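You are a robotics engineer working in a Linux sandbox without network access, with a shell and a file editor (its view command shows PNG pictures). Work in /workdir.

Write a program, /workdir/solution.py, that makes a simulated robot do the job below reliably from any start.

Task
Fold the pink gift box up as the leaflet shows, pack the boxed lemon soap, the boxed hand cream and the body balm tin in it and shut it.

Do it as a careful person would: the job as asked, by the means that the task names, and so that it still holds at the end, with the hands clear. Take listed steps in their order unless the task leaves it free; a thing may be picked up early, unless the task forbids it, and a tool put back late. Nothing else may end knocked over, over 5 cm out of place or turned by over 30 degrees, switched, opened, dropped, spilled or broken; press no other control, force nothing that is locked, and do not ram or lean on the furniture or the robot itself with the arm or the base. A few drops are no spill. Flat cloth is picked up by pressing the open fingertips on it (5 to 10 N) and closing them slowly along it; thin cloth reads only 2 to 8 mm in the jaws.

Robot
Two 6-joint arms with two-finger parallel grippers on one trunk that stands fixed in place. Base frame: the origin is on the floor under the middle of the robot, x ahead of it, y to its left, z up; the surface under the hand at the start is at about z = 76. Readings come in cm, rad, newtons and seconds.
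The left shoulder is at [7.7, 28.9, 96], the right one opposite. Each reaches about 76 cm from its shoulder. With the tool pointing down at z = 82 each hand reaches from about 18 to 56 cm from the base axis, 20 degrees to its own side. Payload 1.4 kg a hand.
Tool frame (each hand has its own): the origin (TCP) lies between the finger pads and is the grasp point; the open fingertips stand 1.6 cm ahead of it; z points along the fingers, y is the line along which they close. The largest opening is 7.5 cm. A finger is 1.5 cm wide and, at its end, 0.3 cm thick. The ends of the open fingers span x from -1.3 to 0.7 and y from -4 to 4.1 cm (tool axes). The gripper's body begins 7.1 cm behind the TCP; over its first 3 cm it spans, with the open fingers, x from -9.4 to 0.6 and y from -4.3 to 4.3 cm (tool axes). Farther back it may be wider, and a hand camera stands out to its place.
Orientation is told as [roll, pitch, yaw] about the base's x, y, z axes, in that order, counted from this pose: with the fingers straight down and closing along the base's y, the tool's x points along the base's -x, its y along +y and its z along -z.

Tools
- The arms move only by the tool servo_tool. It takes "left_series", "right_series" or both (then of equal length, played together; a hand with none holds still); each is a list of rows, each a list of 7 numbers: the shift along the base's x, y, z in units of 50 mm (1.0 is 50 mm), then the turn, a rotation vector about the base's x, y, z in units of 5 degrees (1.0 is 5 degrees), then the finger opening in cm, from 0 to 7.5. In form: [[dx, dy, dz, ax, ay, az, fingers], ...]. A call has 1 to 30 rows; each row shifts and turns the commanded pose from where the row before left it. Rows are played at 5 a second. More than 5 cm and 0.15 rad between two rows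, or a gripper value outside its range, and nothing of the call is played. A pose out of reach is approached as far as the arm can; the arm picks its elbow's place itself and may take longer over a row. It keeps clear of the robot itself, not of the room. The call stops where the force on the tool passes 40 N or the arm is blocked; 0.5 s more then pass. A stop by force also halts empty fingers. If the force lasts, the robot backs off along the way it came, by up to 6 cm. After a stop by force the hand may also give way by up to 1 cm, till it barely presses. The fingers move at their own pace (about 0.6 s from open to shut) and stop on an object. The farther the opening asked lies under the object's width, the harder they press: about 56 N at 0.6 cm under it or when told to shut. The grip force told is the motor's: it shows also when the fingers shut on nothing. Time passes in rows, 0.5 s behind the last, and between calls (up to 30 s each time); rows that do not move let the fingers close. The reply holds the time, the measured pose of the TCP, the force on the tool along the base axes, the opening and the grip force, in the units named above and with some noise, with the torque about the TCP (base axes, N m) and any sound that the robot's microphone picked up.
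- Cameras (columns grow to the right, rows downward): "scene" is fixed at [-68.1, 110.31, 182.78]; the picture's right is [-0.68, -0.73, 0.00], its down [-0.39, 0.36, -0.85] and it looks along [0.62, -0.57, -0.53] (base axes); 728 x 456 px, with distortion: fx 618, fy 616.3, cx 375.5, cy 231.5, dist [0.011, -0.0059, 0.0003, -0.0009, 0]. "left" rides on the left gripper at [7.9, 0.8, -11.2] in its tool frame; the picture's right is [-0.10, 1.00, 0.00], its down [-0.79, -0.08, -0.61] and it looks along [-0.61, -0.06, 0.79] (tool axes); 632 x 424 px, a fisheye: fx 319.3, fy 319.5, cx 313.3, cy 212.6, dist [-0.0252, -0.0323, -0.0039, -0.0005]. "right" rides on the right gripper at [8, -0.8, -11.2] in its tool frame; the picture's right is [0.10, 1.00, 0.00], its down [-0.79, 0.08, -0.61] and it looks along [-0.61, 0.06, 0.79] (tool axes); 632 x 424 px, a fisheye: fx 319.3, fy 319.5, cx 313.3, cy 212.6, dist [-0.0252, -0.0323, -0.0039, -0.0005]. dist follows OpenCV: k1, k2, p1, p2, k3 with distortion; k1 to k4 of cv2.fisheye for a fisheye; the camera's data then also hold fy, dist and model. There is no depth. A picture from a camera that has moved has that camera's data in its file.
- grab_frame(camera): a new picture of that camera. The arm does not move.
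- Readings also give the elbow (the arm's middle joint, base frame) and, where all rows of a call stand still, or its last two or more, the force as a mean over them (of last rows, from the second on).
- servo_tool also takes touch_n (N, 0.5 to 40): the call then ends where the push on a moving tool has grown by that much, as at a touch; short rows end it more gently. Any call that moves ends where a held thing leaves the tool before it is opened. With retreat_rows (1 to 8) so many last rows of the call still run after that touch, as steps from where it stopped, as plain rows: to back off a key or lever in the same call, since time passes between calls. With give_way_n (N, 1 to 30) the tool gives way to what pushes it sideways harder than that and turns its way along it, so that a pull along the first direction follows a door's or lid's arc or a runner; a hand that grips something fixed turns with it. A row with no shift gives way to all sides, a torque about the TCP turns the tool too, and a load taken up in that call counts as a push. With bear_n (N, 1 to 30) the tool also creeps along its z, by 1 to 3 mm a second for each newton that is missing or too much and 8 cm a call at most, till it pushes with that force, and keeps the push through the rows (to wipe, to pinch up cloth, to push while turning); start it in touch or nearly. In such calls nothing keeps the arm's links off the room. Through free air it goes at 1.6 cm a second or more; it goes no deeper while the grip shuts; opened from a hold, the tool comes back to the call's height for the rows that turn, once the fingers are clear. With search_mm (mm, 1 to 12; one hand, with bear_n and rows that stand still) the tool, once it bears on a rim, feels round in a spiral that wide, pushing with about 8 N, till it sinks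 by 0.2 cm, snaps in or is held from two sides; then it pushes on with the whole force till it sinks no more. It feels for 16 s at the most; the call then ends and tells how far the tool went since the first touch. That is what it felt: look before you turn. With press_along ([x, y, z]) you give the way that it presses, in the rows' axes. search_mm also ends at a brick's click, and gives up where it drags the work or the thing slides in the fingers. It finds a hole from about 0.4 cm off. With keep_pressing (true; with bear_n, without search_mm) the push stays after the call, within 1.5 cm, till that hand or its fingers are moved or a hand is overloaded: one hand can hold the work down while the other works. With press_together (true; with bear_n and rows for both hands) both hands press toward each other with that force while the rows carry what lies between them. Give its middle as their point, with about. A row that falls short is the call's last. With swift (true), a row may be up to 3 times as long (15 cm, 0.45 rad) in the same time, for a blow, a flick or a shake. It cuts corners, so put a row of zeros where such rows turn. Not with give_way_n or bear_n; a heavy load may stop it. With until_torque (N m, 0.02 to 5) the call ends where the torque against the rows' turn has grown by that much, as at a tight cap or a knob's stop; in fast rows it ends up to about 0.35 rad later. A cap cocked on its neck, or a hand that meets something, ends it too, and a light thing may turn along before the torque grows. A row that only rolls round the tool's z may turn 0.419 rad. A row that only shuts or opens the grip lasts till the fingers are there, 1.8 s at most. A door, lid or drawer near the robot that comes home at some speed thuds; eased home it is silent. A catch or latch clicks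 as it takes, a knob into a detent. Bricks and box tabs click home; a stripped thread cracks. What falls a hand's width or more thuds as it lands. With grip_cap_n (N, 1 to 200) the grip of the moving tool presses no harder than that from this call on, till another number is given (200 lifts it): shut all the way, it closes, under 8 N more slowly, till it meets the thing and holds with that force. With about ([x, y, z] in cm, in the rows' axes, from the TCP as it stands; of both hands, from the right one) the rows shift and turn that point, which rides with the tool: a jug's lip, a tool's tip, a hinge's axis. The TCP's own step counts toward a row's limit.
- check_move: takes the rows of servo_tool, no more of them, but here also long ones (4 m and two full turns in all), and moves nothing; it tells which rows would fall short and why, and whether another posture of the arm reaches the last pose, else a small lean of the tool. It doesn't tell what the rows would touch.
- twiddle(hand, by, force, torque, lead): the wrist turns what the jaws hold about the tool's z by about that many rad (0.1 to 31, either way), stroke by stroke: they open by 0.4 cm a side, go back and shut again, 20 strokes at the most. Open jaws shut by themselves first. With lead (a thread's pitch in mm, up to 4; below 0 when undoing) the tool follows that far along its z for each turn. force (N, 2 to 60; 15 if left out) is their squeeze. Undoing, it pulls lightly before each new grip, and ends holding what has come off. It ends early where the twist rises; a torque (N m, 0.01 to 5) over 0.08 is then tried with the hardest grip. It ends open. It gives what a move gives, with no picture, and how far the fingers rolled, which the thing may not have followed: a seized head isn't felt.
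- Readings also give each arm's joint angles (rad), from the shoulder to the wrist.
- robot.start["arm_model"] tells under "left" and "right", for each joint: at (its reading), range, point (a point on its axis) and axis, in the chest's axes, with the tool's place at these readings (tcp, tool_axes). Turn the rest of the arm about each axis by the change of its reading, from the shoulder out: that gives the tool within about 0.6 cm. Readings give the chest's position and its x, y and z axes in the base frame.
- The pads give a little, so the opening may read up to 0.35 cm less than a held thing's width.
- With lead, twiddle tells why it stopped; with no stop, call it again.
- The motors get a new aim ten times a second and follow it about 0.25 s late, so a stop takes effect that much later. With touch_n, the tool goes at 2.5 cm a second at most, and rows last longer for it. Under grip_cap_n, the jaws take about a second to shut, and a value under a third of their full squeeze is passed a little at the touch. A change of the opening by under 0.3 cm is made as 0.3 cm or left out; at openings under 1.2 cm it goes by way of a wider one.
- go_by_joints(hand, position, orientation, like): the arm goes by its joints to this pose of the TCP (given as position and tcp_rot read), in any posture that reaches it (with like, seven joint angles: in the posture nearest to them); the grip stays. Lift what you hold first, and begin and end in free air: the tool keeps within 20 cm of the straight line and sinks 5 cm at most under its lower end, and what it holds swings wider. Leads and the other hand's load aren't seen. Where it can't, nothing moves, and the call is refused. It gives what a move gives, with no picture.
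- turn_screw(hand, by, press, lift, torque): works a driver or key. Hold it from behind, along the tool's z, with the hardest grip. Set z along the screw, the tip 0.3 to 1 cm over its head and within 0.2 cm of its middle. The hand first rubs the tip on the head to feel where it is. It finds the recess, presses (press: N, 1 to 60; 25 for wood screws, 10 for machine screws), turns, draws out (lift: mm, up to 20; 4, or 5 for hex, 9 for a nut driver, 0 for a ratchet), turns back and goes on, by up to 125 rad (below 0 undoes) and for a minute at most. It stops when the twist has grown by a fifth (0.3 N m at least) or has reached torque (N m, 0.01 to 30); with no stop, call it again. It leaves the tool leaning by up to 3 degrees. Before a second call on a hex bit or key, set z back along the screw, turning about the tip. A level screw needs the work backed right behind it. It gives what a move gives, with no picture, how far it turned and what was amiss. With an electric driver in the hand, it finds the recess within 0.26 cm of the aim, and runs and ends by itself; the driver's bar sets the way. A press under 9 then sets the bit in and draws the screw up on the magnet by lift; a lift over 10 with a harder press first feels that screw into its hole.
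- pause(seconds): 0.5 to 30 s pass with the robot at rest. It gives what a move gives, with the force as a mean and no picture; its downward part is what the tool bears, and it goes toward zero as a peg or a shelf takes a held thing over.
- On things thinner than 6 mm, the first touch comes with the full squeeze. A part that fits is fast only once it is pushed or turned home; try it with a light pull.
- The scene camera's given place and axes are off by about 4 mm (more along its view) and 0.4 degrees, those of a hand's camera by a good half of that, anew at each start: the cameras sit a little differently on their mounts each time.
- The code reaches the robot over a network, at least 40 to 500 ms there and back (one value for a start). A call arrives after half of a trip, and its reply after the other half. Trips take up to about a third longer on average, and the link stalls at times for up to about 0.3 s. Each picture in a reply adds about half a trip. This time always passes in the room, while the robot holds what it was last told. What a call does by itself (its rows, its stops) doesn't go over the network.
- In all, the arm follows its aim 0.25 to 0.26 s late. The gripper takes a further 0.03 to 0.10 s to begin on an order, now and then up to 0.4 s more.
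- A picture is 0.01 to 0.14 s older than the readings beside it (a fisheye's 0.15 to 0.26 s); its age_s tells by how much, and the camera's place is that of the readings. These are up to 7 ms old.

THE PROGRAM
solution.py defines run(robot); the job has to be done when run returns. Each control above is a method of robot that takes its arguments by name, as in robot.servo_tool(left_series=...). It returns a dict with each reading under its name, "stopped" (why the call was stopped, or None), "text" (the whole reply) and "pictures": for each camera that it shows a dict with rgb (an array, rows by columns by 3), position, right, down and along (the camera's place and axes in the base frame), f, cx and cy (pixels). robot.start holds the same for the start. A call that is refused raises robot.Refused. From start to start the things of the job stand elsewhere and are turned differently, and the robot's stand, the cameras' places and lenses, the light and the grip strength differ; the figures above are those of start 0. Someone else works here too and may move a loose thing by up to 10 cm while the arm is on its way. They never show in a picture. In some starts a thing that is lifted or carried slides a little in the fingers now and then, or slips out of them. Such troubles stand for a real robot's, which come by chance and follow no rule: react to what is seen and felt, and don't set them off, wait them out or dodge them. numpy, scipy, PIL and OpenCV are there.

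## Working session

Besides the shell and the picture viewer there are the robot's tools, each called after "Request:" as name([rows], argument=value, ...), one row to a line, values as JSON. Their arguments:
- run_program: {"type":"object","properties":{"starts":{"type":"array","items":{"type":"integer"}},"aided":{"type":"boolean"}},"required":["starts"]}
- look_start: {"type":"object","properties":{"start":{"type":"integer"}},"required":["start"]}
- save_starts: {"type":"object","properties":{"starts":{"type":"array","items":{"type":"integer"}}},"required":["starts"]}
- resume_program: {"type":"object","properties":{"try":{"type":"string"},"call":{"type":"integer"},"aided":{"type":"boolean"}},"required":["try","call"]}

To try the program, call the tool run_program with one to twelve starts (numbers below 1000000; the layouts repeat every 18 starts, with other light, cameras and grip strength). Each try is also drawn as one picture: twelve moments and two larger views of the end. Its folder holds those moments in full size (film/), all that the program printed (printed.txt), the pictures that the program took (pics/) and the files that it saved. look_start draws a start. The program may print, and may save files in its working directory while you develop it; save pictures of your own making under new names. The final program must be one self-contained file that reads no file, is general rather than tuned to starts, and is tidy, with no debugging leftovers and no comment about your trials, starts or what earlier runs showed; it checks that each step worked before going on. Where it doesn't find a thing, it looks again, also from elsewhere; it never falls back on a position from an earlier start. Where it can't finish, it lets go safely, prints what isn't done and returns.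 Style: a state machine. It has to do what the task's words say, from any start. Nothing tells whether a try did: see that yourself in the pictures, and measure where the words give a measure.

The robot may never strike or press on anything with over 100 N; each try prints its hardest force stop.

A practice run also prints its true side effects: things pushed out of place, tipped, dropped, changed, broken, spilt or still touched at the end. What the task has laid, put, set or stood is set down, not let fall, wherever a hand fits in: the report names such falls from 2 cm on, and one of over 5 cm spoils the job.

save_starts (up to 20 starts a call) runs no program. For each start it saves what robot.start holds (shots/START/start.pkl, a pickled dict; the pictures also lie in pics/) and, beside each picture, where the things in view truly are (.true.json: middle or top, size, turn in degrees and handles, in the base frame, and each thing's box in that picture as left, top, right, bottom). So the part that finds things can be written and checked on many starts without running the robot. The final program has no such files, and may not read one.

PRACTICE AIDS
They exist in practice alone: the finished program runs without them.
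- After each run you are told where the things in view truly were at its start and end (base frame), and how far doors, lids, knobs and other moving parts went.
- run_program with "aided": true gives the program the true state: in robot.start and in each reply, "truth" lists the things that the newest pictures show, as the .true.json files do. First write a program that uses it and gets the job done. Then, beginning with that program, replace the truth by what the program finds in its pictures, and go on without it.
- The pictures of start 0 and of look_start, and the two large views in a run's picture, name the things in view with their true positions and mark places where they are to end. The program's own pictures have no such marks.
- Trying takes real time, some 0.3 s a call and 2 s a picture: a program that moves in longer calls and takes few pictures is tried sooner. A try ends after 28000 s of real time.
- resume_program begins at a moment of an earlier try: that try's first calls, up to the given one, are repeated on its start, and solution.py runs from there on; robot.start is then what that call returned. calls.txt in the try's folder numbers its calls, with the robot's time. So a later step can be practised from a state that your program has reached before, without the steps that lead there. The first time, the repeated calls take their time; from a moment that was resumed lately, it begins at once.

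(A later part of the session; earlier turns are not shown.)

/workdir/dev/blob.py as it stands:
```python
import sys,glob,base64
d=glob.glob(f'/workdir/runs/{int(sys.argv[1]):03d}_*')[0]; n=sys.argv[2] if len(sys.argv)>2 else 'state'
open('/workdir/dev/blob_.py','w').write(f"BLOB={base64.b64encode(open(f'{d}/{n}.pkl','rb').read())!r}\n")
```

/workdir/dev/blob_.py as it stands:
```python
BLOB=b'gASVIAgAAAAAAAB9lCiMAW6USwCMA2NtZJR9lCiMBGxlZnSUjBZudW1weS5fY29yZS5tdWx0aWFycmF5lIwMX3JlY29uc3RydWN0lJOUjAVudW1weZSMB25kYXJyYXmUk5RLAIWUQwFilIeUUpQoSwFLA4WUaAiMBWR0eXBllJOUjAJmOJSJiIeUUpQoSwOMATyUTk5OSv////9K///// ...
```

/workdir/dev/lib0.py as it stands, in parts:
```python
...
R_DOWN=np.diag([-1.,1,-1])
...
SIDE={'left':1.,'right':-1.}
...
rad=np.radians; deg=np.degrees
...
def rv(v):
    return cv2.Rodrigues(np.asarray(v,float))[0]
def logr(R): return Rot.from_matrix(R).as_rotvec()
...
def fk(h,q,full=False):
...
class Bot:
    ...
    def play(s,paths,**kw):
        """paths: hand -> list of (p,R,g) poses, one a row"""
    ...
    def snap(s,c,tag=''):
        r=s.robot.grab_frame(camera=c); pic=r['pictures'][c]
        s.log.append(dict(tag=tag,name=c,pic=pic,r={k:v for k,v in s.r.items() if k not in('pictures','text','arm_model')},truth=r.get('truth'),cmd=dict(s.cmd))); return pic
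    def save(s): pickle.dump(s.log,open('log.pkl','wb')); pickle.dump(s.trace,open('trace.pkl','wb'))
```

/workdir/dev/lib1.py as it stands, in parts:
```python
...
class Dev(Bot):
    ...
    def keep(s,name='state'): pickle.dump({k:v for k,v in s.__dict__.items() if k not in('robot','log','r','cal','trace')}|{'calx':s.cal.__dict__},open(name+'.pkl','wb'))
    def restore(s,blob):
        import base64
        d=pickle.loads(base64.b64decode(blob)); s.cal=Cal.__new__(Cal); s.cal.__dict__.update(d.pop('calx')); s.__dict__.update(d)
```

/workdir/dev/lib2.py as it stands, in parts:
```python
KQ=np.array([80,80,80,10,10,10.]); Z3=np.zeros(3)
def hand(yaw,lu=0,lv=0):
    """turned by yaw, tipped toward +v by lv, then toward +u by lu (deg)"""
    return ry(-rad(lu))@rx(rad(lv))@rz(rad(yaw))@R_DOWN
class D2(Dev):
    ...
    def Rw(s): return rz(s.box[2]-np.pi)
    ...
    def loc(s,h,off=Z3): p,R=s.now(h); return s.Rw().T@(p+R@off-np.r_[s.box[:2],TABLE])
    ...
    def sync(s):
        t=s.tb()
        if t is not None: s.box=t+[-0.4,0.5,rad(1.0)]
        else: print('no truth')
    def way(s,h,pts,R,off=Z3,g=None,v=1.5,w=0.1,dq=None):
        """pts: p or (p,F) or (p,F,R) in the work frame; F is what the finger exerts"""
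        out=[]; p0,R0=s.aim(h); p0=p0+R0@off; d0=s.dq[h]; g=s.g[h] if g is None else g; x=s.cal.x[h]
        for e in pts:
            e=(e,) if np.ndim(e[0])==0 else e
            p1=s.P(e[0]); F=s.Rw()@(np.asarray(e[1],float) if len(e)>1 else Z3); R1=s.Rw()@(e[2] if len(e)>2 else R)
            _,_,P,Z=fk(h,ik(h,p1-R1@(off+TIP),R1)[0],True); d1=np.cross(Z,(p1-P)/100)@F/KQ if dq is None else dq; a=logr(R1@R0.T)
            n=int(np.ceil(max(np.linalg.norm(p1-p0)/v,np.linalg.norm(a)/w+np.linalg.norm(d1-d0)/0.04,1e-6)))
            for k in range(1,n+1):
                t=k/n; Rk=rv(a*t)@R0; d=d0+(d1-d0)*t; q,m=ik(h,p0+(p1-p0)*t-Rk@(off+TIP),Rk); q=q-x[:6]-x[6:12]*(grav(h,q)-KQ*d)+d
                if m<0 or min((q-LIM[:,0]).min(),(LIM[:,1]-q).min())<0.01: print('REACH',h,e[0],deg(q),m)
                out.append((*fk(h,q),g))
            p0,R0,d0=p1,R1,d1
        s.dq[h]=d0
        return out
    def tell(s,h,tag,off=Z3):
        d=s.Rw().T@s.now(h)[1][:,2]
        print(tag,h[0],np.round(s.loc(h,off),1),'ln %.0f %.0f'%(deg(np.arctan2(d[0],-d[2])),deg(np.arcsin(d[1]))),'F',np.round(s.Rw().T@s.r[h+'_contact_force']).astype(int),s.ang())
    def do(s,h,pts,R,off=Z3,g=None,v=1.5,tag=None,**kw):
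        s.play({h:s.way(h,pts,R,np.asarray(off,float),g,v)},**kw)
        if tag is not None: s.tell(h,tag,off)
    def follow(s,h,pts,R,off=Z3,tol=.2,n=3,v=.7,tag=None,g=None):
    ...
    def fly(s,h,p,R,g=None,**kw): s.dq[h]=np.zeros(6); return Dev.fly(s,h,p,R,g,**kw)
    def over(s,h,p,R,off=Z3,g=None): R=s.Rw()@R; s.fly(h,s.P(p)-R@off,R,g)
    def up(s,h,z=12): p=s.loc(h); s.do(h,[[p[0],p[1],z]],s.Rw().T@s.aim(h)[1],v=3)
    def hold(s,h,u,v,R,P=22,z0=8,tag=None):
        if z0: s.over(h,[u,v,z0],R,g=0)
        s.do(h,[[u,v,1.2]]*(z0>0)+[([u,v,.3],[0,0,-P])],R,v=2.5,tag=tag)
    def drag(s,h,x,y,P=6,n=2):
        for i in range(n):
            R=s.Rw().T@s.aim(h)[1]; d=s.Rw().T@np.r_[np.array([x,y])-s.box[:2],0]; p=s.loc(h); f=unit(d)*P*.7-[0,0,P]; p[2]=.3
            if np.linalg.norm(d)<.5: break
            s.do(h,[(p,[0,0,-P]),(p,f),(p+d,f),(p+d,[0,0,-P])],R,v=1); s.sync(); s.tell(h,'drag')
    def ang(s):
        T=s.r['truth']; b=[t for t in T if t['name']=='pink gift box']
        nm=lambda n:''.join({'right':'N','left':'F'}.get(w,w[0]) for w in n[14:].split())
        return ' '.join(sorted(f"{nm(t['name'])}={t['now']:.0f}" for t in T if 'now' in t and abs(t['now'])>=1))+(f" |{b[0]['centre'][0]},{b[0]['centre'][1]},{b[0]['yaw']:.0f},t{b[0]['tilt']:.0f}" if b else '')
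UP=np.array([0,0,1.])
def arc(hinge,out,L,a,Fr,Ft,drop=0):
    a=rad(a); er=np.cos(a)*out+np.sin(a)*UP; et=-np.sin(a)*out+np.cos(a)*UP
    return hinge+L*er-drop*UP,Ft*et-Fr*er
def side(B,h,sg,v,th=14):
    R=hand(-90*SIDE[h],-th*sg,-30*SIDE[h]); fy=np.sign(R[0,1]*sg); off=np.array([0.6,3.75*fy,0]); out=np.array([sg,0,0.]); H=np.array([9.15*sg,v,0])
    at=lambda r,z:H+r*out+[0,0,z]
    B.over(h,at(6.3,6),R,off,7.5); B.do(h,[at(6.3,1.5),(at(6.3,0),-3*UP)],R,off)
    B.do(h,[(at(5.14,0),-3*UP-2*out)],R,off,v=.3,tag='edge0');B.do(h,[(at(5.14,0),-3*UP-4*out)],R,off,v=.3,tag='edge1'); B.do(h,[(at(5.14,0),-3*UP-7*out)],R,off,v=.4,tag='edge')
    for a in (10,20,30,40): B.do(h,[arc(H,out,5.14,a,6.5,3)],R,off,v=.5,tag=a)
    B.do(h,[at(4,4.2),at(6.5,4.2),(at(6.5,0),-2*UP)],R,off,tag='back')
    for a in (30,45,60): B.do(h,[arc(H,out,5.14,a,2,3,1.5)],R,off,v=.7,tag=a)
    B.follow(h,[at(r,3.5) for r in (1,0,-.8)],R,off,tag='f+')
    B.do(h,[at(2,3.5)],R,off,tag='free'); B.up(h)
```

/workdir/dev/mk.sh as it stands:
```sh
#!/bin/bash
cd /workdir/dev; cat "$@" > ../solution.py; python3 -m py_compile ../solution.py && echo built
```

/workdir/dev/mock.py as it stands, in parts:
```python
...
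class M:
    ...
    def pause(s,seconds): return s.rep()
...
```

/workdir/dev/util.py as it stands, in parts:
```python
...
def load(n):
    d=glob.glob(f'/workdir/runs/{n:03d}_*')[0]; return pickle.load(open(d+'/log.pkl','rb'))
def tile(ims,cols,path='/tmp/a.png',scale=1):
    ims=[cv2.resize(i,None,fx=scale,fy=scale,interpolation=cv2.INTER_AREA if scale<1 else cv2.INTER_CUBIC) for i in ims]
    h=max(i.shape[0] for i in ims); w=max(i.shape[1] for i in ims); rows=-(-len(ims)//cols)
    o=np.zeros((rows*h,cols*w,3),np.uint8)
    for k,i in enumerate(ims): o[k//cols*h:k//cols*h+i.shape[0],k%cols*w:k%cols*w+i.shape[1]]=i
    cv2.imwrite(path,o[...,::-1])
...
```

Request:
resume_program(try="007_start5", call=31, aided=true)

```text
start 5: the program ran to its end; ended at 135 s after 50 calls; force stops 0; side effects: gb box is still touched; picture: runs/019_start5/film.png
truly, at the start (base frame, cm): pink gift box middle [35.7, -5.3, 76.1], turned -178.0 degrees; boxed lemon soap middle [58.9, 0.0, 78.3], turned -98.0 degrees; pink gift box inside top [35.7, -5.4, 76.3], turned -178.0 degrees; boxed hand cream middle [56.5, -13.8, 78.3], turned -98.0 degrees; body balm tin middle [54.4, -26.2, 78.2], turned -100.0 degrees; pink gift box right front ear middle [23.5, 5.5, 76.1], turned to -0.0 degrees (shut 90.0, open 0.0); pink gift box back wall middle [36.2, -16.5, 76.1], turned to -0.0 degrees (shut 90.0, open 0.0); pink gift box lid middle [36.6, -27.2, 76.1], turned to 0.0 degrees (shut 90.0, open 0.0); pink gift box front wall middle [35.2, 6.0, 76.1], turned to -0.0 degrees (shut 90.0, open 0.0); pink gift box wall top middle [35.1, 8.8, 76.1], turned to -0.0 degrees (shut 90.0, open 0.0); pink gift box right side middle [24.0, -5.8, 76.1],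 turned to 0.0 degrees (shut 90.0, open 0.0); pink gift box right lid wing middle [26.0, -28.0, 76.1], turned to 0.0 degrees (shut 90.0, open 0.0); pink gift box right back ear middle [24.5, -16.9, 76.1], turned to 0.0 degrees (shut 90.0, open 0.0); pink gift box inner wall middle [35.0, 11.7, 76.1], turned to -0.0 degrees (shut 90.0, open 0.0); pink gift box left lid wing middle [47.3, -27.0, 76.1], turned to 0.0 degrees (shut 90.0, open 0.0); pink gift box left back ear middle [47.9, -15.9, 76.1], turned to 0.0 degrees (shut 90.0, open 0.0)
truly, at the end (base frame, cm): pink gift box middle [39.0, -5.6, 76.1], turned 176.0 degrees; boxed lemon soap middle [58.9, 0.0, 78.3], turned -98.0 degrees; pink gift box inside top [39.0, -5.8, 76.3], turned 176.0 degrees; boxed hand cream middle [56.5, -13.8, 78.3], turned -98.0 degrees; body balm tin middle [54.4, -26.2, 78.2], turned -100.0 degrees; pink gift box front wall middle [39.9, 5.5, 76.2], turned to 0.0 degrees (shut 90.0, open 0.0); pink gift box wall top middle [40.1, 8.4, 76.2], turned to 0.0 degrees (shut 90.0, open 0.0); pink gift box left front ear middle [51.6, 4.7, 76.2], turned to 0.0 degrees (shut 90.0, open 0.0); pink gift box left side middle [50.7, -6.5, 76.2], turned to 0.2 degrees (shut 90.0, open 0.0); pink gift box inner wall middle [40.3, 11.3, 76.2], turned to -0.0 degrees (shut 90.0, open 0.0); pink gift box right side middle [27.4, -4.7, 76.1], turned to 0.0 degrees (shut 90.0, open 0.0); pink gift box right back ear middle [26.5, -15.9, 76.2], turned to 0.1 degrees (shut 90.0, open 0.0); pink gift box back wall middle [38.2, -16.8, 76.1], turned to 0.0 degrees (shut 90.0, open 0.0); pink gift box right front ear middle [28.2, 6.5, 76.2], turned to 0.0 degrees (shut 90.0, open 0.0); gift board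 middle [56.8, -12.4, 76.5], turned -100.0 degrees; pink gift box left back ear middle [49.8, -17.7, 76.2], turned to 0.1 degrees (shut 90.0, open 0.0)
truly, parts that move: pink gift box right front ear turns from 90 (shut) to 0 (open) degrees: -0 at the start, -0 to -0 on the way, 0 at the end; pink gift box back wall turns from 90 (shut) to 0 (open) degrees: -0 at the start, -0 to -0 on the way, 0 at the end; pink gift box lid turns from 90 (shut) to 0 (open) degrees: 0 at the start, 0 to 0 on the way, -0 at the end; pink gift box front wall turns from 90 (shut) to 0 (open) degrees: -0 at the start, -0 to 0.4 on the way, 0 at the end; pink gift box wall top turns from 90 (shut) to 0 (open) degrees: -0 at the start, -0 to -0 on the way, 0 at the end; pink gift box right side turns from 90 (shut) to 0 (open) degrees: 0 at the start, 0 to 0.2 on the way, 0 at the end; pink gift box right lid wing turns from 90 (shut) to 0 (open) degrees: 0 at the start, 0 to 0.1 on the way, 0.1 at the end; pink gift box right back ear turns from 90 (shut) to 0 (open) degrees: 0 at the start, 0 to 0.1 on the way, 0.1 at the end
drag l [0.5 3.6 0.3] ln -1 -26 F [1 1 8]  |33.4,-5.3,-176,t0
drag l [0.4 3.8 0.3] ln -2 -25 F [1 1 7]  |32.8,-5.5,-175,t0
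hold l [0.3 3.7 0.5] ln -2 -26 F [ 0 -1 18]  |32.8,-5.5,-175,t0
edge0 r [15.4 -4.3  0.2] ln -12 30 F [ 6 -1  3]  |32.8,-5.5,-175,t0
edge1 r [15.1 -4.3  0.2] ln -12 30 F [ 6 -2  8]  |32.8,-5.5,-175,t0
edge r [14.2 -4.4  0.2] ln -14 30 F [10 -2  4]  |32.8,-5.5,-175,t0
10 r [14.1 -4.4  0.4] ln -14 30 F [ 9 -2 -1] Fs=3 |32.8,-5.5,-175,t0
20 r [13.8 -4.6  0.8] ln -14 29 F [ 8 -1 -3] Fs=7 |32.6,-5.4,-176,t0
30 r [ 7.2 -5.   1.4] ln -27 27 F [2 0 0]  |32.4,-5.4,-176,t0
40 r [ 6.4 -5.2  1.6] ln -28 27 F [ 2  0 -1]  |32.4,-5.4,-176,t0
back r [15.5 -4.   0.1] ln -14 30 F [2 0 4]  |32.4,-5.4,-176,t0
30 r [13.6 -4.1  0.6] ln -15 30 F [ 5  0 -3] Fs=5 |32.4,-5.4,-176,t0
45 r [10.1 -4.4  1.2] ln -20 29 F [ 3  1 -1]  |32.4,-5.4,-176,t0
60 r [ 8.3 -4.7  2. ] ln -21 28 F [ 2 -1  0]  |32.4,-5.4,-176,t0
f+ r [10.  -3.9  3.5] ln -14 30 F [ 3 -1  0]  |32.4,-5.4,-176,t0
f+ r [ 9.2 -4.   3.5] ln -14 30 F [3 0 0]  |32.4,-5.4,-176,t0
f+ r [ 8.4 -4.   3.5] ln -14 30 F [ 4  0 -1]  |32.4,-5.4,-176,t0
free r [11.  -3.8  3.8] ln -14 30 F [-3  0  0]  |32.4,-5.4,-176,t0
drag l [3.  4.3 0.3] ln 6 -24 F [1 0 4]  |37.5,-6.0,178,t0
drag l [4.  5.  0.2] ln 6 -24 F [-1  0  5]  |39.0,-5.7,176,t0
hold l [4.1 4.9 0.2] ln 1 -24 F [-2  0 17]  |39.0,-5.7,176,t0
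edge0 r [-15.6  -4.8   0.2] ln 11 29 F [-6 -4 15]  |39.0,-5.7,176,t0
edge1 r [-15.7  -4.9   0.2] ln 11 29 F [-8 -5 14]  |39.0,-5.7,176,t0
edge r [-15.7  -5.    0.1] ln 11 28 F [-10  -4  15]  |39.0,-5.7,176,t0
10 r [-9.5 -2.2  3. ] ln 26 32 F [ 0  0 -1]  |39.0,-5.7,176,t0
20 r [-9.  -2.3  3.8] ln 28 32 F [ 1  0 -2]  |39.0,-5.7,176,t0
30 r [-8.8 -2.9  4.2] ln 27 31 F [ 0  1 -1]  |39.0,-5.6,176,t0
40 r [-8.6 -3.4  4.5] ln 26 30 F [-1 -1 -2]  |39.0,-5.6,176,t0
back r [-15.9  -4.5   0.3] ln 13 29 F [-3 -5 17]  |39.0,-5.6,176,t0
30 r [-11.2  -2.9   2.3] ln 21 32 F [-1  0  1]  |39.0,-5.6,176,t0
45 r [-10.2  -3.1   3. ] ln 21 31 F [ 0  0 -2]  |39.0,-5.6,176,t0
60 r [-9.2 -3.5  3.6] ln 21 30 F [-1  0 -2]  |39.0,-5.6,176,t0
f+ r [-10.   -4.    3.9] ln 15 31 F [-1  0  0]  |39.0,-5.6,176,t0
f+ r [-9.2 -4.   3.5] ln 14 30 F [-2 -2  0]  |39.0,-5.6,176,t0
f+ r [-8.4 -4.   3.5] ln 14 30 F [-1  0  0]  |39.0,-5.6,176,t0
free r [-11.2  -4.2   3.4] ln 13 30 F [ 1  0 -1]  |39.0,-5.6,176,t0
```

```bash
cd /workdir/dev; python3 - <<'EOF'
s=open('lib2.py').read()
s=s.replace("def way(s,h,pts,R,off=Z3,g=None,v=1.5,w=0.1,dq=None):","def way(s,h,pts,R,off=Z3,g=None,v=1.5,w=0.1,dq=None,M=Z3):")
s=s.replace("d1=np.cross(Z,(p1-P)/100)@F/KQ if","d1=(np.cross(Z,(p1-P)/100)@F+Z@(s.Rw()@M))/KQ if")
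s=s.replace("v=1.5,tag=None,**kw):\n        s.play({h:s.way(h,pts,R,np.asarray(off,float),g,v)},**kw)","v=1.5,tag=None,M=Z3,w=.1,**kw):\n        s.play({h:s.way(h,pts,R,np.asarray(off,float),g,v,w,M=M)},**kw)")
s=s.replace(".astype(int),s.ang())",".astype(int),'g %.1f %.0f'%(s.r[h+'_grip_width'],s.r[h+'_gripper_force']),s.ang())")
s+='''
def pinch(B,h,edge,out,yaw,cap=12,P=26,steps=(4,8,12,16,20,24)):
    ax=np.cross(out,UP); Rt=lambda t:rv(rad(t)*ax)@hand(yaw); fy=np.sign(Rt(0)[:,1]@out); A=lambda w:np.array([0,-fy*(w/2+.27),0])
    pa=edge+out*(.7-7.77); R=Rt(-2)
    B.over(h,pa+6*UP,R,A(7.5),7.5); B.follow(h,[pa+1.2*UP],R,A(7.5),v=2); B.do(h,[(pa+.27*UP,-6*UP)],R,A(7.5),v=.4,M=-.15*ax,tag='touch')
    pa=B.loc(h,A(7.5)); B.do(h,[(pa,-P*UP)],R,A(7.5),M=-.35*ax,tag='press')
    B.play({h:[(*B.cmd[h],0.)]*6},grip_cap_n=cap); w=B.r[h+'_grip_width']; B.tell(h,'shut',A(w))
    for t in steps:
        B.do(h,[(pa,-P*UP)],Rt(t),A(w),M=.3*ax,w=.04); w=B.r[h+'_grip_width']; B.tell(h,t,A(w))
    B.play({h:[(*B.cmd[h],7.5)]*2}); B.do(h,[pa+.3*UP,pa+8*UP],Rt(t),A(7.5),v=2,tag='off')
'''
open('lib2.py','w').write(s)
EOF
cat > e9.py <<'EOF'
def run(robot):
    B=D2(robot); B.restore(BLOB); B.fly('left',[28,22,92],R_DOWN); X=np.array([1.,0,0]); Y=np.array([0,1.,0])
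    pinch(B,'right',14.29*X-3*Y,X,90); B.snap('right'); B.fly('right',[30,-28,92],R_DOWN); B.sync()
    pinch(B,'left',-14.29*X+2*Y,-X,-90,9); B.snap('left')
    B.save(); B.keep()
EOF
./mk.sh lib0.py lib1.py lib2.py blob_.py e9.py && python3 mock.py
```

```text
built
mock ok 28 calls
```

Request:
resume_program(try="007_start5", call=31, aided=true)

```text
start 5: the program ran to its end; ended at 84 s after 16 calls; force stops 0; side effects: gb box is still touched; picture: runs/020_start5/film.png
truly, at the start (base frame, cm): pink gift box middle [35.7, -5.3, 76.1], turned -178.0 degrees; boxed lemon soap middle [58.9, 0.0, 78.3], turned -98.0 degrees; pink gift box inside top [35.7, -5.4, 76.3], turned -178.0 degrees; boxed hand cream middle [56.5, -13.8, 78.3], turned -98.0 degrees; body balm tin middle [54.4, -26.2, 78.2], turned -100.0 degrees; pink gift box right front ear middle [23.5, 5.5, 76.1], turned to -0.0 degrees (shut 90.0, open 0.0); pink gift box back wall middle [36.2, -16.5, 76.1], turned to -0.0 degrees (shut 90.0, open 0.0); pink gift box lid middle [36.6, -27.2, 76.1], turned to 0.0 degrees (shut 90.0, open 0.0); pink gift box front wall middle [35.2, 6.0, 76.1], turned to -0.0 degrees (shut 90.0, open 0.0); pink gift box wall top middle [35.1, 8.8, 76.1], turned to -0.0 degrees (shut 90.0, open 0.0); pink gift box right side middle [24.0, -5.8, 76.1], turned to 0.0 degrees (shut 90.0, open 0.0); pink gift box right lid wing middle [26.0, -28.0, 76.1], turned to 0.0 degrees (shut 90.0, open 0.0); pink gift box right back ear middle [24.5, -16.9, 76.1], turned to 0.0 degrees (shut 90.0, open 0.0); pink gift box inner wall middle [35.0, 11.7, 76.1], turned to -0.0 degrees (shut 90.0, open 0.0); pink gift box left lid wing middle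 [47.3, -27.0, 76.1], turned to 0.0 degrees (shut 90.0, open 0.0); pink gift box left back ear middle [47.9, -15.9, 76.1], turned to 0.0 degrees (shut 90.0, open 0.0)
truly, at the end (base frame, cm): pink gift box middle [36.3, -5.2, 76.1], turned -178.0 degrees; boxed lemon soap middle [58.9, 0.0, 78.3], turned -98.0 degrees; pink gift box inside top [36.3, -5.4, 76.3], turned -178.0 degrees; boxed hand cream middle [56.5, -13.8, 78.3], turned -98.0 degrees; body balm tin middle [54.4, -26.2, 78.2], turned -100.0 degrees; pink gift box left side middle [48.0, -4.8, 76.4], turned to 5.3 degrees (shut 90.0, open 0.0); pink gift box left back ear middle [48.4, -15.9, 76.4], turned to 0.1 degrees (shut 90.0, open 0.0); gift board middle [56.8, -12.4, 76.5], turned -100.0 degrees; pink gift box back wall middle [36.7, -16.4, 76.2], turned to 0.1 degrees (shut 90.0, open 0.0); pink gift box left front ear middle [47.6, 6.5, 76.4], turned to -0.0 degrees (shut 90.0, open 0.0); pink gift box front wall middle [35.9, 6.0, 76.2], turned to 0.2 degrees (shut 90.0, open 0.0); pink gift box left lid wing middle [47.8, -27.0, 76.2], turned to 0.0 degrees (shut 90.0, open 0.0); pink gift box wall top middle [35.8, 8.9, 76.2], turned to -0.0 degrees (shut 90.0, open 0.0); pink gift box inner wall middle [35.7, 11.8, 76.2], turned to -0.0 degrees (shut 90.0, open 0.0); pink gift box lid middle [37.1, -27.1, 76.2], turned to -0.1 degrees (shut 90.0, open 0.0); slim lipstick cap middle [68.6, -9.3, 82.8], turned 170.0 degrees
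truly, parts that move: pink gift box right front ear turns from 90 (shut) to 0 (open) degrees: -0 at the start, -0 to -0 on the way, -0 at the end; pink gift box back wall turns from 90 (shut) to 0 (open) degrees: -0 at the start, -0 to 0.2 on the way, 0.1 at the end; pink gift box lid turns from 90 (shut) to 0 (open) degrees: 0 at the start, -0.2 to 0 on the way, -0.1 at the end; pink gift box front wall turns from 90 (shut) to 0 (open) degrees: -0 at the start, -0 to 0.2 on the way, 0.2 at the end; pink gift box wall top turns from 90 (shut) to 0 (open) degrees: -0 at the start, -0 to -0 on the way, -0 at the end; pink gift box right side turns from 90 (shut) to 0 (open) degrees: 0 at the start, 0 to 0 on the way, 0 at the end; pink gift box right lid wing turns from 90 (shut) to 0 (open) degrees: 0 at the start, 0 to 0 on the way, 0 at the end; pink gift box right back ear turns from 90 (shut) to 0 (open) degrees: 0 at the start, 0 to 0.1 on the way, 0.1 at the end
touch r [ 7.2 -2.8  0.4] ln -2 1 F [0 1 6] g 7.5 0  |35.7,-5.3,-178,t0
press r [ 7.2 -2.8  0.4] ln -2 0 F [ 1  1 26] g 7.5 0  |35.7,-5.3,-178,t0
shut r [ 7.6 -2.8  0.5] ln -2 0 F [-1 -1 26] g 6.6 9  |36.0,-5.2,-178,t0
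4 r [ 7.8 -2.7  0.4] ln 5 0 F [-1 -1 25] g 6.3 14 Fs=9 |36.0,-5.2,-178,t0
8 r [ 7.7 -2.7  0.4] ln 8 1 F [ 2  1 25] g 6.3 13 Fs=14 |36.0,-5.2,-178,t0
12 r [ 7.7 -2.7  0.3] ln 13 1 F [ 2  0 26] g 6.3 9 Fs=19 |36.0,-5.2,-178,t0
16 r [ 8.3 -2.7  0.4] ln 16 0 F [-2 -1 25] g 4.0 0 Fs=5 |36.0,-5.2,-178,t0
20 r [ 8.3 -2.7  0.4] ln 19 0 F [-2 -1 25] g 1.2 0 Fs=5 |36.2,-5.2,-178,t0
24 r [ 8.2 -2.6  0.4] ln 25 1 F [ 1 -1 23] g 0.0 0 Fs=5 |36.2,-5.2,-178,t0
STOP stopped in row 2 (right hand): the arm was blocked (hand on something outside); the commanded pose is now the measured one
```

```bash
cd /workdir
cd dev; cat > t2.py <<'EOF'
from util import *
import sys
for n in sys.argv[1:]:
  T=pickle.load(open(glob.glob(f'/workdir/runs/{int(n):03d}_*')[0]+'/trace.pkl','rb'))
  for h,qc,q,q2,F,M in T:
    a,b=fk(h,qc),fk(h,q2); dp=np.linalg.norm(a[0]-b[0])
    if dp>7: print(n,h[0],deg(qc-q2).round(1),'dp %.1f dR %.2f'%(dp,np.linalg.norm(logr(a[1]@b[1].T))))
EOF
python3 t2.py 19 20; tail -5 ../runs/020*/calls.txt | cut -c1-200
```

```text
19 l [ 0.3  4.3  4.   3.4 10.1 -0.8] dp 8.2 dR 0.27
19 l [-0.4  5.8  3.2  0.9  7.7 -2.7] dp 8.4 dR 0.21
20 r [-0.   8.1  3.3 -7.7 -3.  -0.1] dp 8.2 dR 0.08
20 r [ 0.   7.9  3.7 -8.3 -3.1 -0.3] dp 8.2 dR 0.08
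20 r [ 0.1  7.5  3.7 -6.6 -3.   0.5] dp 7.8 dR 0.10
20 r [ 0.3  7.2  4.3 -4.5 -3.5  1.3] dp 8.1 dR 0.14
20 r [ 0.2  7.3  4.2 -2.  -4.6  1.6] dp 8.6 dR 0.18
20 r [-0.1  7.2  3.8  0.2 -5.7  1.5] dp 8.9 dR 0.22
20 r [ 0.   6.9  4.1  2.9 -7.   1.8] dp 9.7 dR 0.27
20 r [ 0.4  6.9  4.4  7.3 -9.2  3. ] dp 11.5 dR 0.36
20 r [  1.7   7.7   5.8  13.2 -14.2   5.4] dp 16.1 dR 0.52
43 76.4 s servo_tool
44 78.8 s servo_tool
45 80.5 s servo_tool
46 82.1 s servo_tool
47 84.2 s servo_tool
```

```bash
cd /workdir/dev; python3 - <<'EOF'
s=open('lib2.py').read()
s=s[:s.index("def side(")]+'''
def pinch(B,h,edge,out,yaw,cap=14,P=24,steps=(8,14,20),gap=.7):
    ax=np.cross(out,UP); Rt=lambda t:rv(rad(t)*ax)@hand(yaw); fy=np.sign(Rt(0)[:,1]@out); A=lambda w:np.array([0,-fy*(w/2+.27),0])
    pa=edge+out*(gap-7.77); R=Rt(-2)
    B.over(h,pa+6*UP,R,A(7.5),7.5); B.follow(h,[pa+1.2*UP],R,A(7.5),v=2); B.do(h,[(pa+.27*UP,-6*UP)],R,A(7.5),v=.4,M=-.15*ax)
    pa=B.loc(h,A(7.5)); B.do(h,[(pa,-P*UP)],R,A(7.5),M=-.35*ax)
    B.play({h:[(*B.cmd[h],0.)]*6},grip_cap_n=cap); w=B.r[h+'_grip_width']; B.tell(h,'shut',A(w))
    for t in steps:
        B.do(h,[(B.loc(h,A(w))*[1,1,0]+pa*UP,-P*UP)],Rt(t),A(w),M=.3*ax,w=.03); w=B.r[h+'_grip_width']; B.tell(h,t,A(w))
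    B.do(h,[pa+.3*UP,pa+6*UP],Rt(t),A(7.5),g=7.5,v=2,tag='off',grip_cap_n=200); B.sync()
def side(B,h,sg,v,a0,th=10):
    R=hand(-90*SIDE[h],-th*sg,-30*SIDE[h]); fy=np.sign(R[0,1]*sg); off=np.array([0.3,3.75*fy,0]); out=np.array([sg,0,0.]); H=np.array([9.15*sg,v,0])
    at=lambda r,z:H+r*out+[0,0,z]
    B.over(h,at(6.,7),R,off,7.5); B.follow(h,[at(6.,.8)],R,off,v=2)
    for a in (25,40,55): B.do(h,[arc(H,out,5.14,a,4,4,1.3)],R,off,v=.7,tag=a)
    B.follow(h,[at(r,3.5) for r in (1,0,-.8)],R,off,tag='f+')
    B.do(h,[at(2,3.5)],R,off,tag='free'); B.up(h)
'''
open('lib2.py','w').write(s)
EOF
cat > e9.py <<'EOF'
def run(robot):
    B=D2(robot); B.restore(BLOB); B.fly('left',[28,22,92],R_DOWN); X=np.array([1.,0,0]); Y=np.array([0,1.,0]); Rh=hand(0,0,-20)
    for k in range(2): pinch(B,'right',14.29*X-4*Y,X,90,P=22)
    B.fly('right',[34,-26,90],hand(60)); B.hold('left',1,3,Rh,18); B.sync()
    side(B,'right',1,-4,20); B.snap('right'); B.fly('right',[30,-28,92],R_DOWN); B.sync(); B.drag('left',38,-5); B.up('left')
    for k in range(2): pinch(B,'left',-14.29*X+3*Y,-X,-90)
    B.snap('left'); B.fly('left',[28,22,92],R_DOWN); B.hold('right',-1,-3,hand(0,0,20),18); B.sync()
    side(B,'left',-1,4,20); B.snap('left'); B.snap('right'); B.snap('scene')
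    B.save(); B.keep()
EOF
./mk.sh lib0.py lib1.py lib2.py blob_.py e9.py && python3 mock.py
```

```text
built
mock ok 67 calls
```

Request:
resume_program(try="007_start5", call=31, aided=true)

```text
start 5: the program ran to its end; ended at 216 s after 86 calls; force stops 0; side effects: gb box is still touched; picture: runs/021_start5/film.png
truly, at the start (base frame, cm): pink gift box middle [35.7, -5.3, 76.1], turned -178.0 degrees; boxed lemon soap middle [58.9, 0.0, 78.3], turned -98.0 degrees; pink gift box inside top [35.7, -5.4, 76.3], turned -178.0 degrees; boxed hand cream middle [56.5, -13.8, 78.3], turned -98.0 degrees; body balm tin middle [54.4, -26.2, 78.2], turned -100.0 degrees; pink gift box right front ear middle [23.5, 5.5, 76.1], turned to -0.0 degrees (shut 90.0, open 0.0); pink gift box back wall middle [36.2, -16.5, 76.1], turned to -0.0 degrees (shut 90.0, open 0.0); pink gift box lid middle [36.6, -27.2, 76.1], turned to 0.0 degrees (shut 90.0, open 0.0); pink gift box front wall middle [35.2, 6.0, 76.1], turned to -0.0 degrees (shut 90.0, open 0.0); pink gift box wall top middle [35.1, 8.8, 76.1], turned to -0.0 degrees (shut 90.0, open 0.0); pink gift box right side middle [24.0, -5.8, 76.1], turned to 0.0 degrees (shut 90.0, open 0.0); pink gift box right lid wing middle [26.0, -28.0, 76.1], turned to 0.0 degrees (shut 90.0, open 0.0); pink gift box right back ear middle [24.5, -16.9, 76.1], turned to 0.0 degrees (shut 90.0, open 0.0); pink gift box inner wall middle [35.0, 11.7, 76.1], turned to -0.0 degrees (shut 90.0, open 0.0); pink gift box left lid wing middle [47.3, -27.0, 76.1], turned to 0.0 degrees (shut 90.0, open 0.0); pink gift box left back ear middle [47.9, -15.9, 76.1], turned to 0.0 degrees (shut 90.0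, open 0.0)
truly, at the end (base frame, cm): pink gift box middle [38.8, -5.7, 76.1], turned 176.0 degrees; boxed lemon soap middle [58.9, 0.0, 78.3], turned -98.0 degrees; pink gift box inside top [38.7, -5.8, 76.3], turned 176.0 degrees; boxed hand cream middle [56.5, -13.8, 78.3], turned -98.0 degrees; body balm tin middle [54.4, -26.2, 78.2], turned -100.0 degrees; pink gift box back wall middle [37.9, -16.9, 76.1], turned to 0.1 degrees (shut 90.0, open 0.0); pink gift box right side middle [28.4, -4.9, 78.4], turned to 60.2 degrees (shut 90.0, open 0.0); pink gift box right back ear middle [27.5, -16.0, 78.4], turned to 0.0 degrees (shut 90.0, open 0.0); pink gift box right front ear middle [29.2, 6.3, 78.4], turned to 0.4 degrees (shut 90.0, open 0.0); pink gift box left side middle [49.6, -6.5, 78.0], turned to 47.8 degrees (shut 90.0, open 0.0); pink gift box left back ear middle [48.7, -17.7, 78.0], turned to 0.1 degrees (shut 90.0, open 0.0); pink gift box front wall middle [39.6, 5.5, 76.2], turned to 0.1 degrees (shut 90.0, open 0.0); pink gift box lid middle [37.1, -27.5, 76.2], turned to -0.1 degrees (shut 90.0, open 0.0); pink gift box wall top middle [39.8, 8.4, 76.2], turned to -0.0 degrees (shut 90.0, open 0.0); pink gift box inner wall middle [40.0, 11.2, 76.2], turned to -0.0 degrees (shut 90.0, open 0.0); gift board middle [56.8, -12.4, 76.5], turned -100.0 degrees
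truly, parts that move: pink gift box right front ear turns from 90 (shut) to 0 (open) degrees: -0 at the start, -0 to 0.4 on the way, 0.4 at the end; pink gift box back wall turns from 90 (shut) to 0 (open) degrees: -0 at the start, -0 to 0.3 on the way, 0.1 at the end; pink gift box lid turns from 90 (shut) to 0 (open) degrees: 0 at the start, -0.3 to 0 on the way, -0.1 at the end; pink gift box front wall turns from 90 (shut) to 0 (open) degrees: -0 at the start, -0 to 0.5 on the way, 0.1 at the end; pink gift box wall top turns from 90 (shut) to 0 (open) degrees: -0 at the start, -0 to -0 on the way, -0 at the end; pink gift box right side turns from 90 (shut) to 0 (open) degrees: 0 at the start, 0 to 115.3 on the way, 60.2 at the end; pink gift box right lid wing turns from 90 (shut) to 0 (open) degrees: 0 at the start, 0 to 0.2 on the way, 0.2 at the end; pink gift box right back ear turns from 90 (shut) to 0 (open) degrees: 0 at the start, 0 to 0 on the way, 0 at the end
0.5] ln 14 0 F [ 0  0 22] g 6.1 9 Fs=28 |36.4,-5.1,-178,t0
20 r [ 8.9 -3.4  0.5] ln 21 0 F [ 1  0 21] g 5.2 6 Fs=33 |36.3,-5.1,-178,t0
off r [ 7.2 -4.2  5.6] ln 20 -1 F [-1 -1 -1] g 7.5 0 Fs=12 |36.1,-5.1,-178,t0
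25 r [13.7 -4.1  1. ] ln -11 30 F [ 6 -1  0] g 7.5 2 Fs=20 |36.1,-5.1,-178,t0
40 r [13.5 -4.   1.7] ln -10 30 F [9 0 0] g 7.5 2 Fs=28 |36.1,-5.1,-178,t0
55 r [12.9 -4.3  2.2] ln -9 30 F [ 8 -1 -1] g 7.5 1 Fs=34 |35.9,-5.1,-179,t0
f+ r [ 9.6 -4.2  4.1] ln -11 30 F [ 7 -1  1] g 7.5 2 Fs=80 |35.8,-5.1,-179,t0
f+ r [ 9.1 -4.1  3.6] ln -11 30 F [ 6 -1  2] g 7.5 1 Fs=86 |35.8,-5.1,-179,t0
f+ r [ 8.4 -4.1  3.5] ln -10 30 F [ 7 -1  2] g 7.5 2 Fs=99 |35.8,-5.1,-179,t0
free r [11.4 -4.   3.7] ln -9 30 F [-2  0  1] g 7.5 0 Fs=59 |35.8,-5.1,-179,t0
drag l [2.1 4.  0.3] ln 4 -20 F [-1 -1  4] g 0.0 40 Fs=48 |38.1,-5.7,178,t0
shut l [-7.6  3.2  0.6] ln 2 -0 F [-1 -2 23] g 6.7 12 Fs=48 |37.9,-5.7,178,t0
8 l [-7.5  3.2  0.6] ln -7 -0 F [-2 -1 23] g 6.6 9 Fs=48 Ns=13 |37.9,-5.7,178,t0
14 l [-7.5  3.3  0.6] ln -14 0 F [-1  1 22] g 6.5 12 Fs=48 Ns=22 |37.9,-5.7,178,t0
20 l [-8.3  3.3  0.5] ln -21 -0 F [ 1 -1 23] g 5.8 6 Fs=48 Ns=28 |37.9,-5.7,178,t0
off l [-7.7  3.6  5.8] ln -21 1 F [-1  1 -2] g 7.5 0 Fs=48 Ns=10 |38.0,-5.7,178,t0
shut l [-7.4  2.6  0.7] ln 2 -0 F [ 0  0 24] g 6.6 14 Fs=48 Ns=10 |37.8,-5.7,178,t0
8 l [-7.4  2.7  0.6] ln -8 0 F [ 0  1 23] g 6.4 12 Fs=48 Ns=23 |37.8,-5.7,178,t0
14 l [-7.6  2.8  0.6] ln -14 0 F [-1  1 23] g 6.2 10 Fs=48 Ns=31 |37.8,-5.7,178,t0
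20 l [-8.1  2.8  0.6] ln -21 0 F [ 0 -1 23] g 5.7 6 Fs=48 Ns=37 |37.9,-5.7,178,t0
off l [-7.5  3.1  5.8] ln -21 1 F [ 0  0 -2] g 7.5 0 Fs=48 Ns=14 |38.0,-5.7,178,t0
25 l [-13.8   4.1   1.2] ln 10 -30 F [-9  2  1] g 7.5 0 Fs=48 Ns=17 |38.0,-5.7,178,t0
40 l [-13.6   4.1   1.6] ln 9 -30 F [-8  1  0] g 7.5 1 Fs=48 Ns=22 |38.0,-5.7,178,t0
55 l [-13.3   4.2   2.2] ln 8 -29 F [-8  0  0] g 7.5 0 Fs=48 Ns=30 |38.1,-5.7,178,t0
f+ l [-11.5   4.8   3.5] ln 7 -29 F [-9  1  2] g 7.5 0 Fs=48 Ns=49 |38.7,-5.7,176,t0
f+ l [-7.   4.4  4. ] ln 15 -30 F [-6  2  0] g 7.5 1 Fs=48 Ns=109 |38.7,-5.7,176,t0
f+ l [-6.6  4.2  3.9] ln 14 -29 F [-5  3  1] g 7.5 0 Fs=48 Ns=115 |38.7,-5.7,176,t0
f+ l [-7.2  3.6  4. ] ln 13 -31 F [-4  4  2] g 7.5 0 Fs=48 Ns=109 |38.7,-5.7,176,t0
f+ l [-7.7  3.3  3.9] ln 11 -31 F [-2  1  2] g 7.5 0 Fs=48 Ns=100 |38.8,-5.7,176,t0
f+ l [-8.3  3.3  3.7] ln 10 -31 F [-2  0  2] g 7.5 0 Fs=48 Ns=91 |38.8,-5.7,176,t0
free l [-11.    4.2   3.3] ln 9 -30 F [ 1 -1  0] g 7.5 0 Fs=48 Ns=60 |38.8,-5.7,176,t0
```

```bash
cd /workdir
cd dev; tail -1 ../runs/021*/calls.txt; python3 blob.py 21; cat >> lib2.py <<'EOF'
def tipat(H,e0,n0,r,a,R):
    a=rad(a); er=np.cos(a)*e0+np.sin(a)*n0; et=-np.sin(a)*e0+np.cos(a)*n0; t=R.T@et
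    return H+r*er-(.135+.6*abs(t[0])+.27*abs(t[1]))*et
EOF
cat > e10.py <<'EOF'
def run(robot):
    B=D2(robot); B.restore(BLOB); X=np.array([1.,0,0]); Y=np.array([0,1.,0]); B.fly('left',[28,22,92],R_DOWN); B.up('right'); B.fly('right',[34,-24,92],R_DOWN)
    B.hold('left',0,4,hand(0,0,-30),12); B.sync(); R=hand(90,0,30); H=np.array([9.15,-4,.13]); h='right'
    T=lambda a,r=4:tipat(H,X,UP,r,a,R)
    B.over(h,[15,-4,8],R,g=0); B.do(h,[[15,-4,2.5]],R)
    a0=60
    for a,dw in ((130,0),(130,15),(150,0),(170,0),(178,15)):
        B.follow(h,[T(k) for k in np.linspace(a0,a,5)],R,tag=f'to {a} ')
        if dw: B.r=robot.pause(seconds=dw); B.tell(h,'dwell')
        B.do(h,[T(k) for k in np.linspace(a,45,6)],R,tag='free'); B.r=robot.pause(seconds=10); print('later',B.ang())
    B.up(h); B.snap('right'); B.snap('left'); B.snap('scene')
    B.save(); B.keep()
EOF
./mk.sh lib0.py lib1.py lib2.py blob_.py e10.py && python3 mock.py
```

```text
117 215.9 s grab_frame
built
mock ok 38 calls
```

Request:
resume_program(try="021_start5", call=117, aided=true)

```text
start 5: the program ran to its end; ended at 388 s after 63 calls; force stops 0; side effects: gb box is still touched; picture: runs/022_start5/film.png
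truly, at the start (base frame, cm): pink gift box middle [35.7, -5.3, 76.1], turned -178.0 degrees; boxed lemon soap middle [58.9, 0.0, 78.3], turned -98.0 degrees; pink gift box inside top [35.7, -5.4, 76.3], turned -178.0 degrees; boxed hand cream middle [56.5, -13.8, 78.3], turned -98.0 degrees; body balm tin middle [54.4, -26.2, 78.2], turned -100.0 degrees; pink gift box right front ear middle [23.5, 5.5, 76.1], turned to -0.0 degrees (shut 90.0, open 0.0); pink gift box back wall middle [36.2, -16.5, 76.1], turned to -0.0 degrees (shut 90.0, open 0.0); pink gift box lid middle [36.6, -27.2, 76.1], turned to 0.0 degrees (shut 90.0, open 0.0); pink gift box front wall middle [35.2, 6.0, 76.1], turned to -0.0 degrees (shut 90.0, open 0.0); pink gift box wall top middle [35.1, 8.8, 76.1], turned to -0.0 degrees (shut 90.0, open 0.0); pink gift box right side middle [24.0, -5.8, 76.1], turned to 0.0 degrees (shut 90.0, open 0.0); pink gift box right lid wing middle [26.0, -28.0, 76.1], turned to 0.0 degrees (shut 90.0, open 0.0); pink gift box right back ear middle [24.5, -16.9, 76.1], turned to 0.0 degrees (shut 90.0, open 0.0); pink gift box inner wall middle [35.0, 11.7, 76.1], turned to -0.0 degrees (shut 90.0, open 0.0); pink gift box left lid wing middle [47.3, -27.0, 76.1], turned to 0.0 degrees (shut 90.0, open 0.0); pink gift box left back ear middle [47.9, -15.9, 76.1], turned to 0.0 degrees (shut 90.0, open 0.0)
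truly, at the end (base frame, cm): pink gift box middle [38.2, -5.9, 76.1], turned 174.0 degrees; boxed lemon soap middle [58.9, 0.0, 78.3], turned -98.0 degrees; pink gift box inside top [38.2, -6.1, 76.3], turned 174.0 degrees; boxed hand cream middle [56.5, -13.8, 78.3], turned -98.0 degrees; body balm tin middle [54.4, -26.2, 78.2], turned -100.0 degrees; pink gift box front wall middle [39.3, 5.3, 76.2], turned to 0.0 degrees (shut 90.0, open 0.0); pink gift box wall top middle [39.6, 8.1, 76.2], turned to -0.0 degrees (shut 90.0, open 0.0); pink gift box inner wall middle [39.9, 11.0, 76.2], turned to -0.0 degrees (shut 90.0, open 0.0); pink gift box right front ear middle [29.0, 6.3, 78.4], turned to 0.3 degrees (shut 90.0, open 0.0); pink gift box left side middle [47.6, -6.9, 78.7], turned to 84.5 degrees (shut 90.0, open 0.0); pink gift box left front ear middle [48.8, 4.3, 78.7], turned to -2.6 degrees (shut 90.0, open 0.0); pink gift box right side middle [27.8, -4.9, 78.4], turned to 59.9 degrees (shut 90.0, open 0.0); pink gift box left back ear middle [46.6, -18.0, 78.7], turned to -2.4 degrees (shut 90.0, open 0.0); gift board middle [56.8, -12.4, 76.5], turned -100.0 degrees; pink gift box back wall middle [37.1, -17.1, 76.1], turned to 0.0 degrees (shut 90.0, open 0.0); eye pencil middle [66.9, -16.8, 83.5], turned -89.0 degrees
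truly, parts that move: pink gift box right front ear turns from 90 (shut) to 0 (open) degrees: -0 at the start, -0 to 0.4 on the way, 0.3 at the end; pink gift box back wall turns from 90 (shut) to 0 (open) degrees: -0 at the start, -0.2 to 0.3 on the way, 0 at the end; pink gift box lid turns from 90 (shut) to 0 (open) degrees: 0 at the start, -0.3 to 0 on the way, -0 at the end; pink gift box front wall turns from 90 (shut) to 0 (open) degrees: -0 at the start, -0 to 0.5 on the way, 0 at the end; pink gift box wall top turns from 90 (shut) to 0 (open) degrees: -0 at the start, -0 to -0 on the way, -0 at the end; pink gift box right side turns from 90 (shut) to 0 (open) degrees: 0 at the start, 0 to 115.3 on the way, 59.9 at the end; pink gift box right lid wing turns from 90 (shut) to 0 (open) degrees: 0 at the start, 0 to 0.2 on the way, 0.2 at the end; pink gift box right back ear turns from 90 (shut) to 0 (open) degrees: 0 at the start, 0 to 0 on the way, 0 at the end
to 130 7 r [ 6.2 -3.7  3.6] ln -2 31 F [ 1 -2  1] g 0.0 44 Fs=133 Ns=60 |38.4,-5.9,175,t0
free r [12.3 -4.   2.9] ln 1 30 F [-5 -1  0] g 0.0 44 Fs=68 Ns=60 |38.4,-5.9,175,t0
later Fs=68 Ns=60 |38.4,-5.9,175,t0
to 130 7 r [ 7.2 -3.8  3.8] ln 0 30 F [2 0 0] g 0.0 44 Fs=120 Ns=60 |38.4,-5.9,175,t0
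dwell r [ 7.  -3.8  3.8] ln 0 30 F [ 2 -1  2] g 0.0 44 Fs=121 Ns=60 |38.3,-5.9,175,t0
free r [12.3 -4.   2.9] ln 0 30 F [-3 -1  1] g 0.0 44 Fs=68 Ns=60 |38.3,-5.9,175,t0
later Fs=68 Ns=60 |38.3,-5.9,175,t0
to 150 7 r [ 6.6 -3.7  3.1] ln 1 31 F [5 2 4] g 0.0 43 Fbe=-2 Ffe=-2 Fs=135 Ns=60 |38.3,-5.9,175,t0
free r [12.3 -4.   2.9] ln 1 30 F [-4 -1  1] g 0.0 44 Fbe=-1 Ffe=-1 Fs=76 Ns=60 |38.3,-5.9,175,t0
later Fbe=-1 Ffe=-1 Fs=76 Ns=60 |38.3,-5.9,175,t0
to 170 7 r [ 7.  -3.3  2.6] ln 3 32 F [ 6 -1 12] g 0.0 44 Fbe=-11 Ffe=-11 Fs=140 Ns=60 |38.3,-5.9,175,t0
free r [12.4 -3.9  2.9] ln 1 30 F [-3  0  0] g 0.0 44 Fs=82 Ns=60 |38.3,-5.9,175,t0
later Fs=82 Ns=60 |38.3,-5.9,175,t0
to 178 7 r [ 7.3 -3.1  2.1] ln 4 32 F [ 6 -2 15] g 0.0 44 Fbe=-11 Ffe=-11 Fs=140 Ns=60 |38.3,-5.9,175,t0
dwell r [ 7.3 -3.1  2. ] ln 4 32 F [ 6 -2 16] g 0.0 44 Fbe=-15 Ffe=-15 Fs=142 Ns=60 |38.3,-5.9,175,t0
free r [12.4 -3.9  2.9] ln 1 30 F [-3 -1 -1] g 0.0 44 Fbe=-2 Ffe=-3 Fs=84 Ns=60 |38.2,-5.9,174,t0
later Fbe=-2 Ffe=-3 Fs=84 Ns=60 |38.2,-5.9,174,t0
```

```bash
cd /workdir/dev; python3 -c "
from util import *
L=load(22); tile([e['pic']['rgb'] for e in L[:2]],2)"; tail -1 ../runs/022*/calls.txt
```

```text
180 387.6 s grab_frame
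```

View /tmp/a.png

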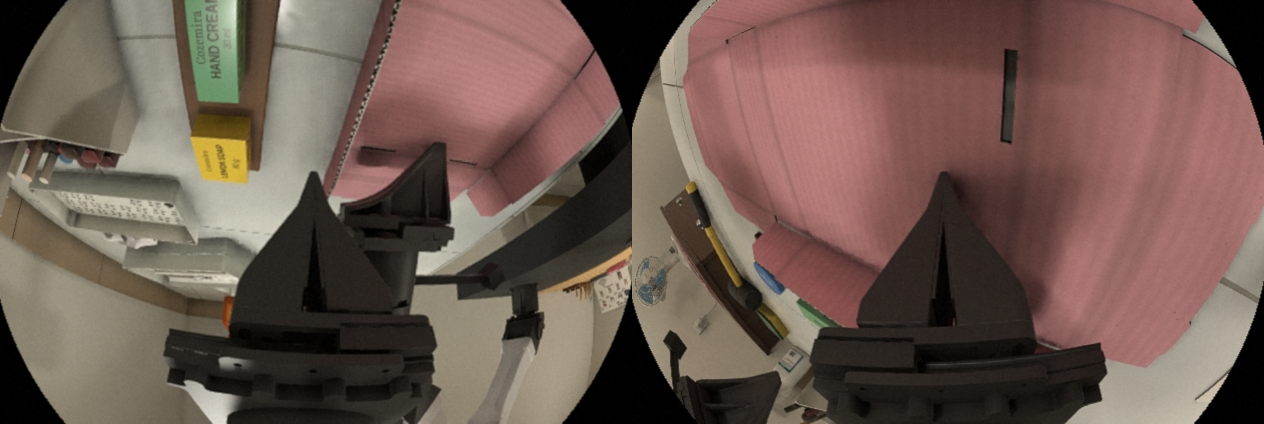

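```bash
cd /workdir/dev; python3 blob.py 22; cat >> lib2.py <<'EOF'
X=np.array([1.,0,0]); Y=np.array([0,1.,0])
def ear(B,h,su,sv,R,sig=82,last=(130,150),tag=''):
    c,s_=np.cos(rad(sig)),np.sin(rad(sig)); er=su*c*X+s_*UP; et=-su*s_*X+c*UP; H=np.array([9.15*su,8.35*sv,.13])+3*er
    T=lambda a,r=4.:tipat(H,sv*Y,et,r,a,R)
    B.over(h,T(-20)+6*UP,R,g=0); B.do(h,[T(-20)],R,v=2); a0=0
    for a in last:
        B.follow(h,[T(k) for k in np.linspace(a0,a,max(2,int((a-a0)/25)+1))],R,tag=f'{tag} to {a} ',n=1,v=1); a0=70
        B.do(h,[T(k) for k in np.linspace(a,50,4)],R,tag='free')
    B.up(h,9)
EOF
cat > e11.py <<'EOF'
def run(robot):
    B=D2(robot); B.restore(BLOB); B.up('left'); B.fly('left',[28,20,90],R_DOWN)
    B.hold('right',0,-4,hand(0,0,30),14); B.sync(); R=hand(-60,0,-30); H=np.array([-9.15,4,.13]); h='left'
    T=lambda a,r=4:tipat(H,-X,UP,r,a,R)
    B.over(h,[-13.5,4,8],R,g=0); B.do(h,[[-13.5,4,2.5]],R)
    B.follow(h,[T(k) for k in (60,80,100,120,135)],R,n=0,tag='to'); B.do(h,[(T(140),[8,0,-9])],R,tag='press')
    B.do(h,[T(k) for k in np.linspace(135,65,5)],R,tag='free'); B.up(h,9); B.sync()
    ear(B,h,-1,1,hand(0,0,-20),last=(100,130,150,170)); B.sync()
    ear(B,h,1,1,hand(0,20,-20),last=(140,160))
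    B.snap('left'); B.snap('right'); B.snap('scene')
    B.save(); B.keep()
EOF
./mk.sh lib0.py lib1.py lib2.py blob_.py e11.py && python3 mock.py
```

```text
built
mock ok 53 calls
```

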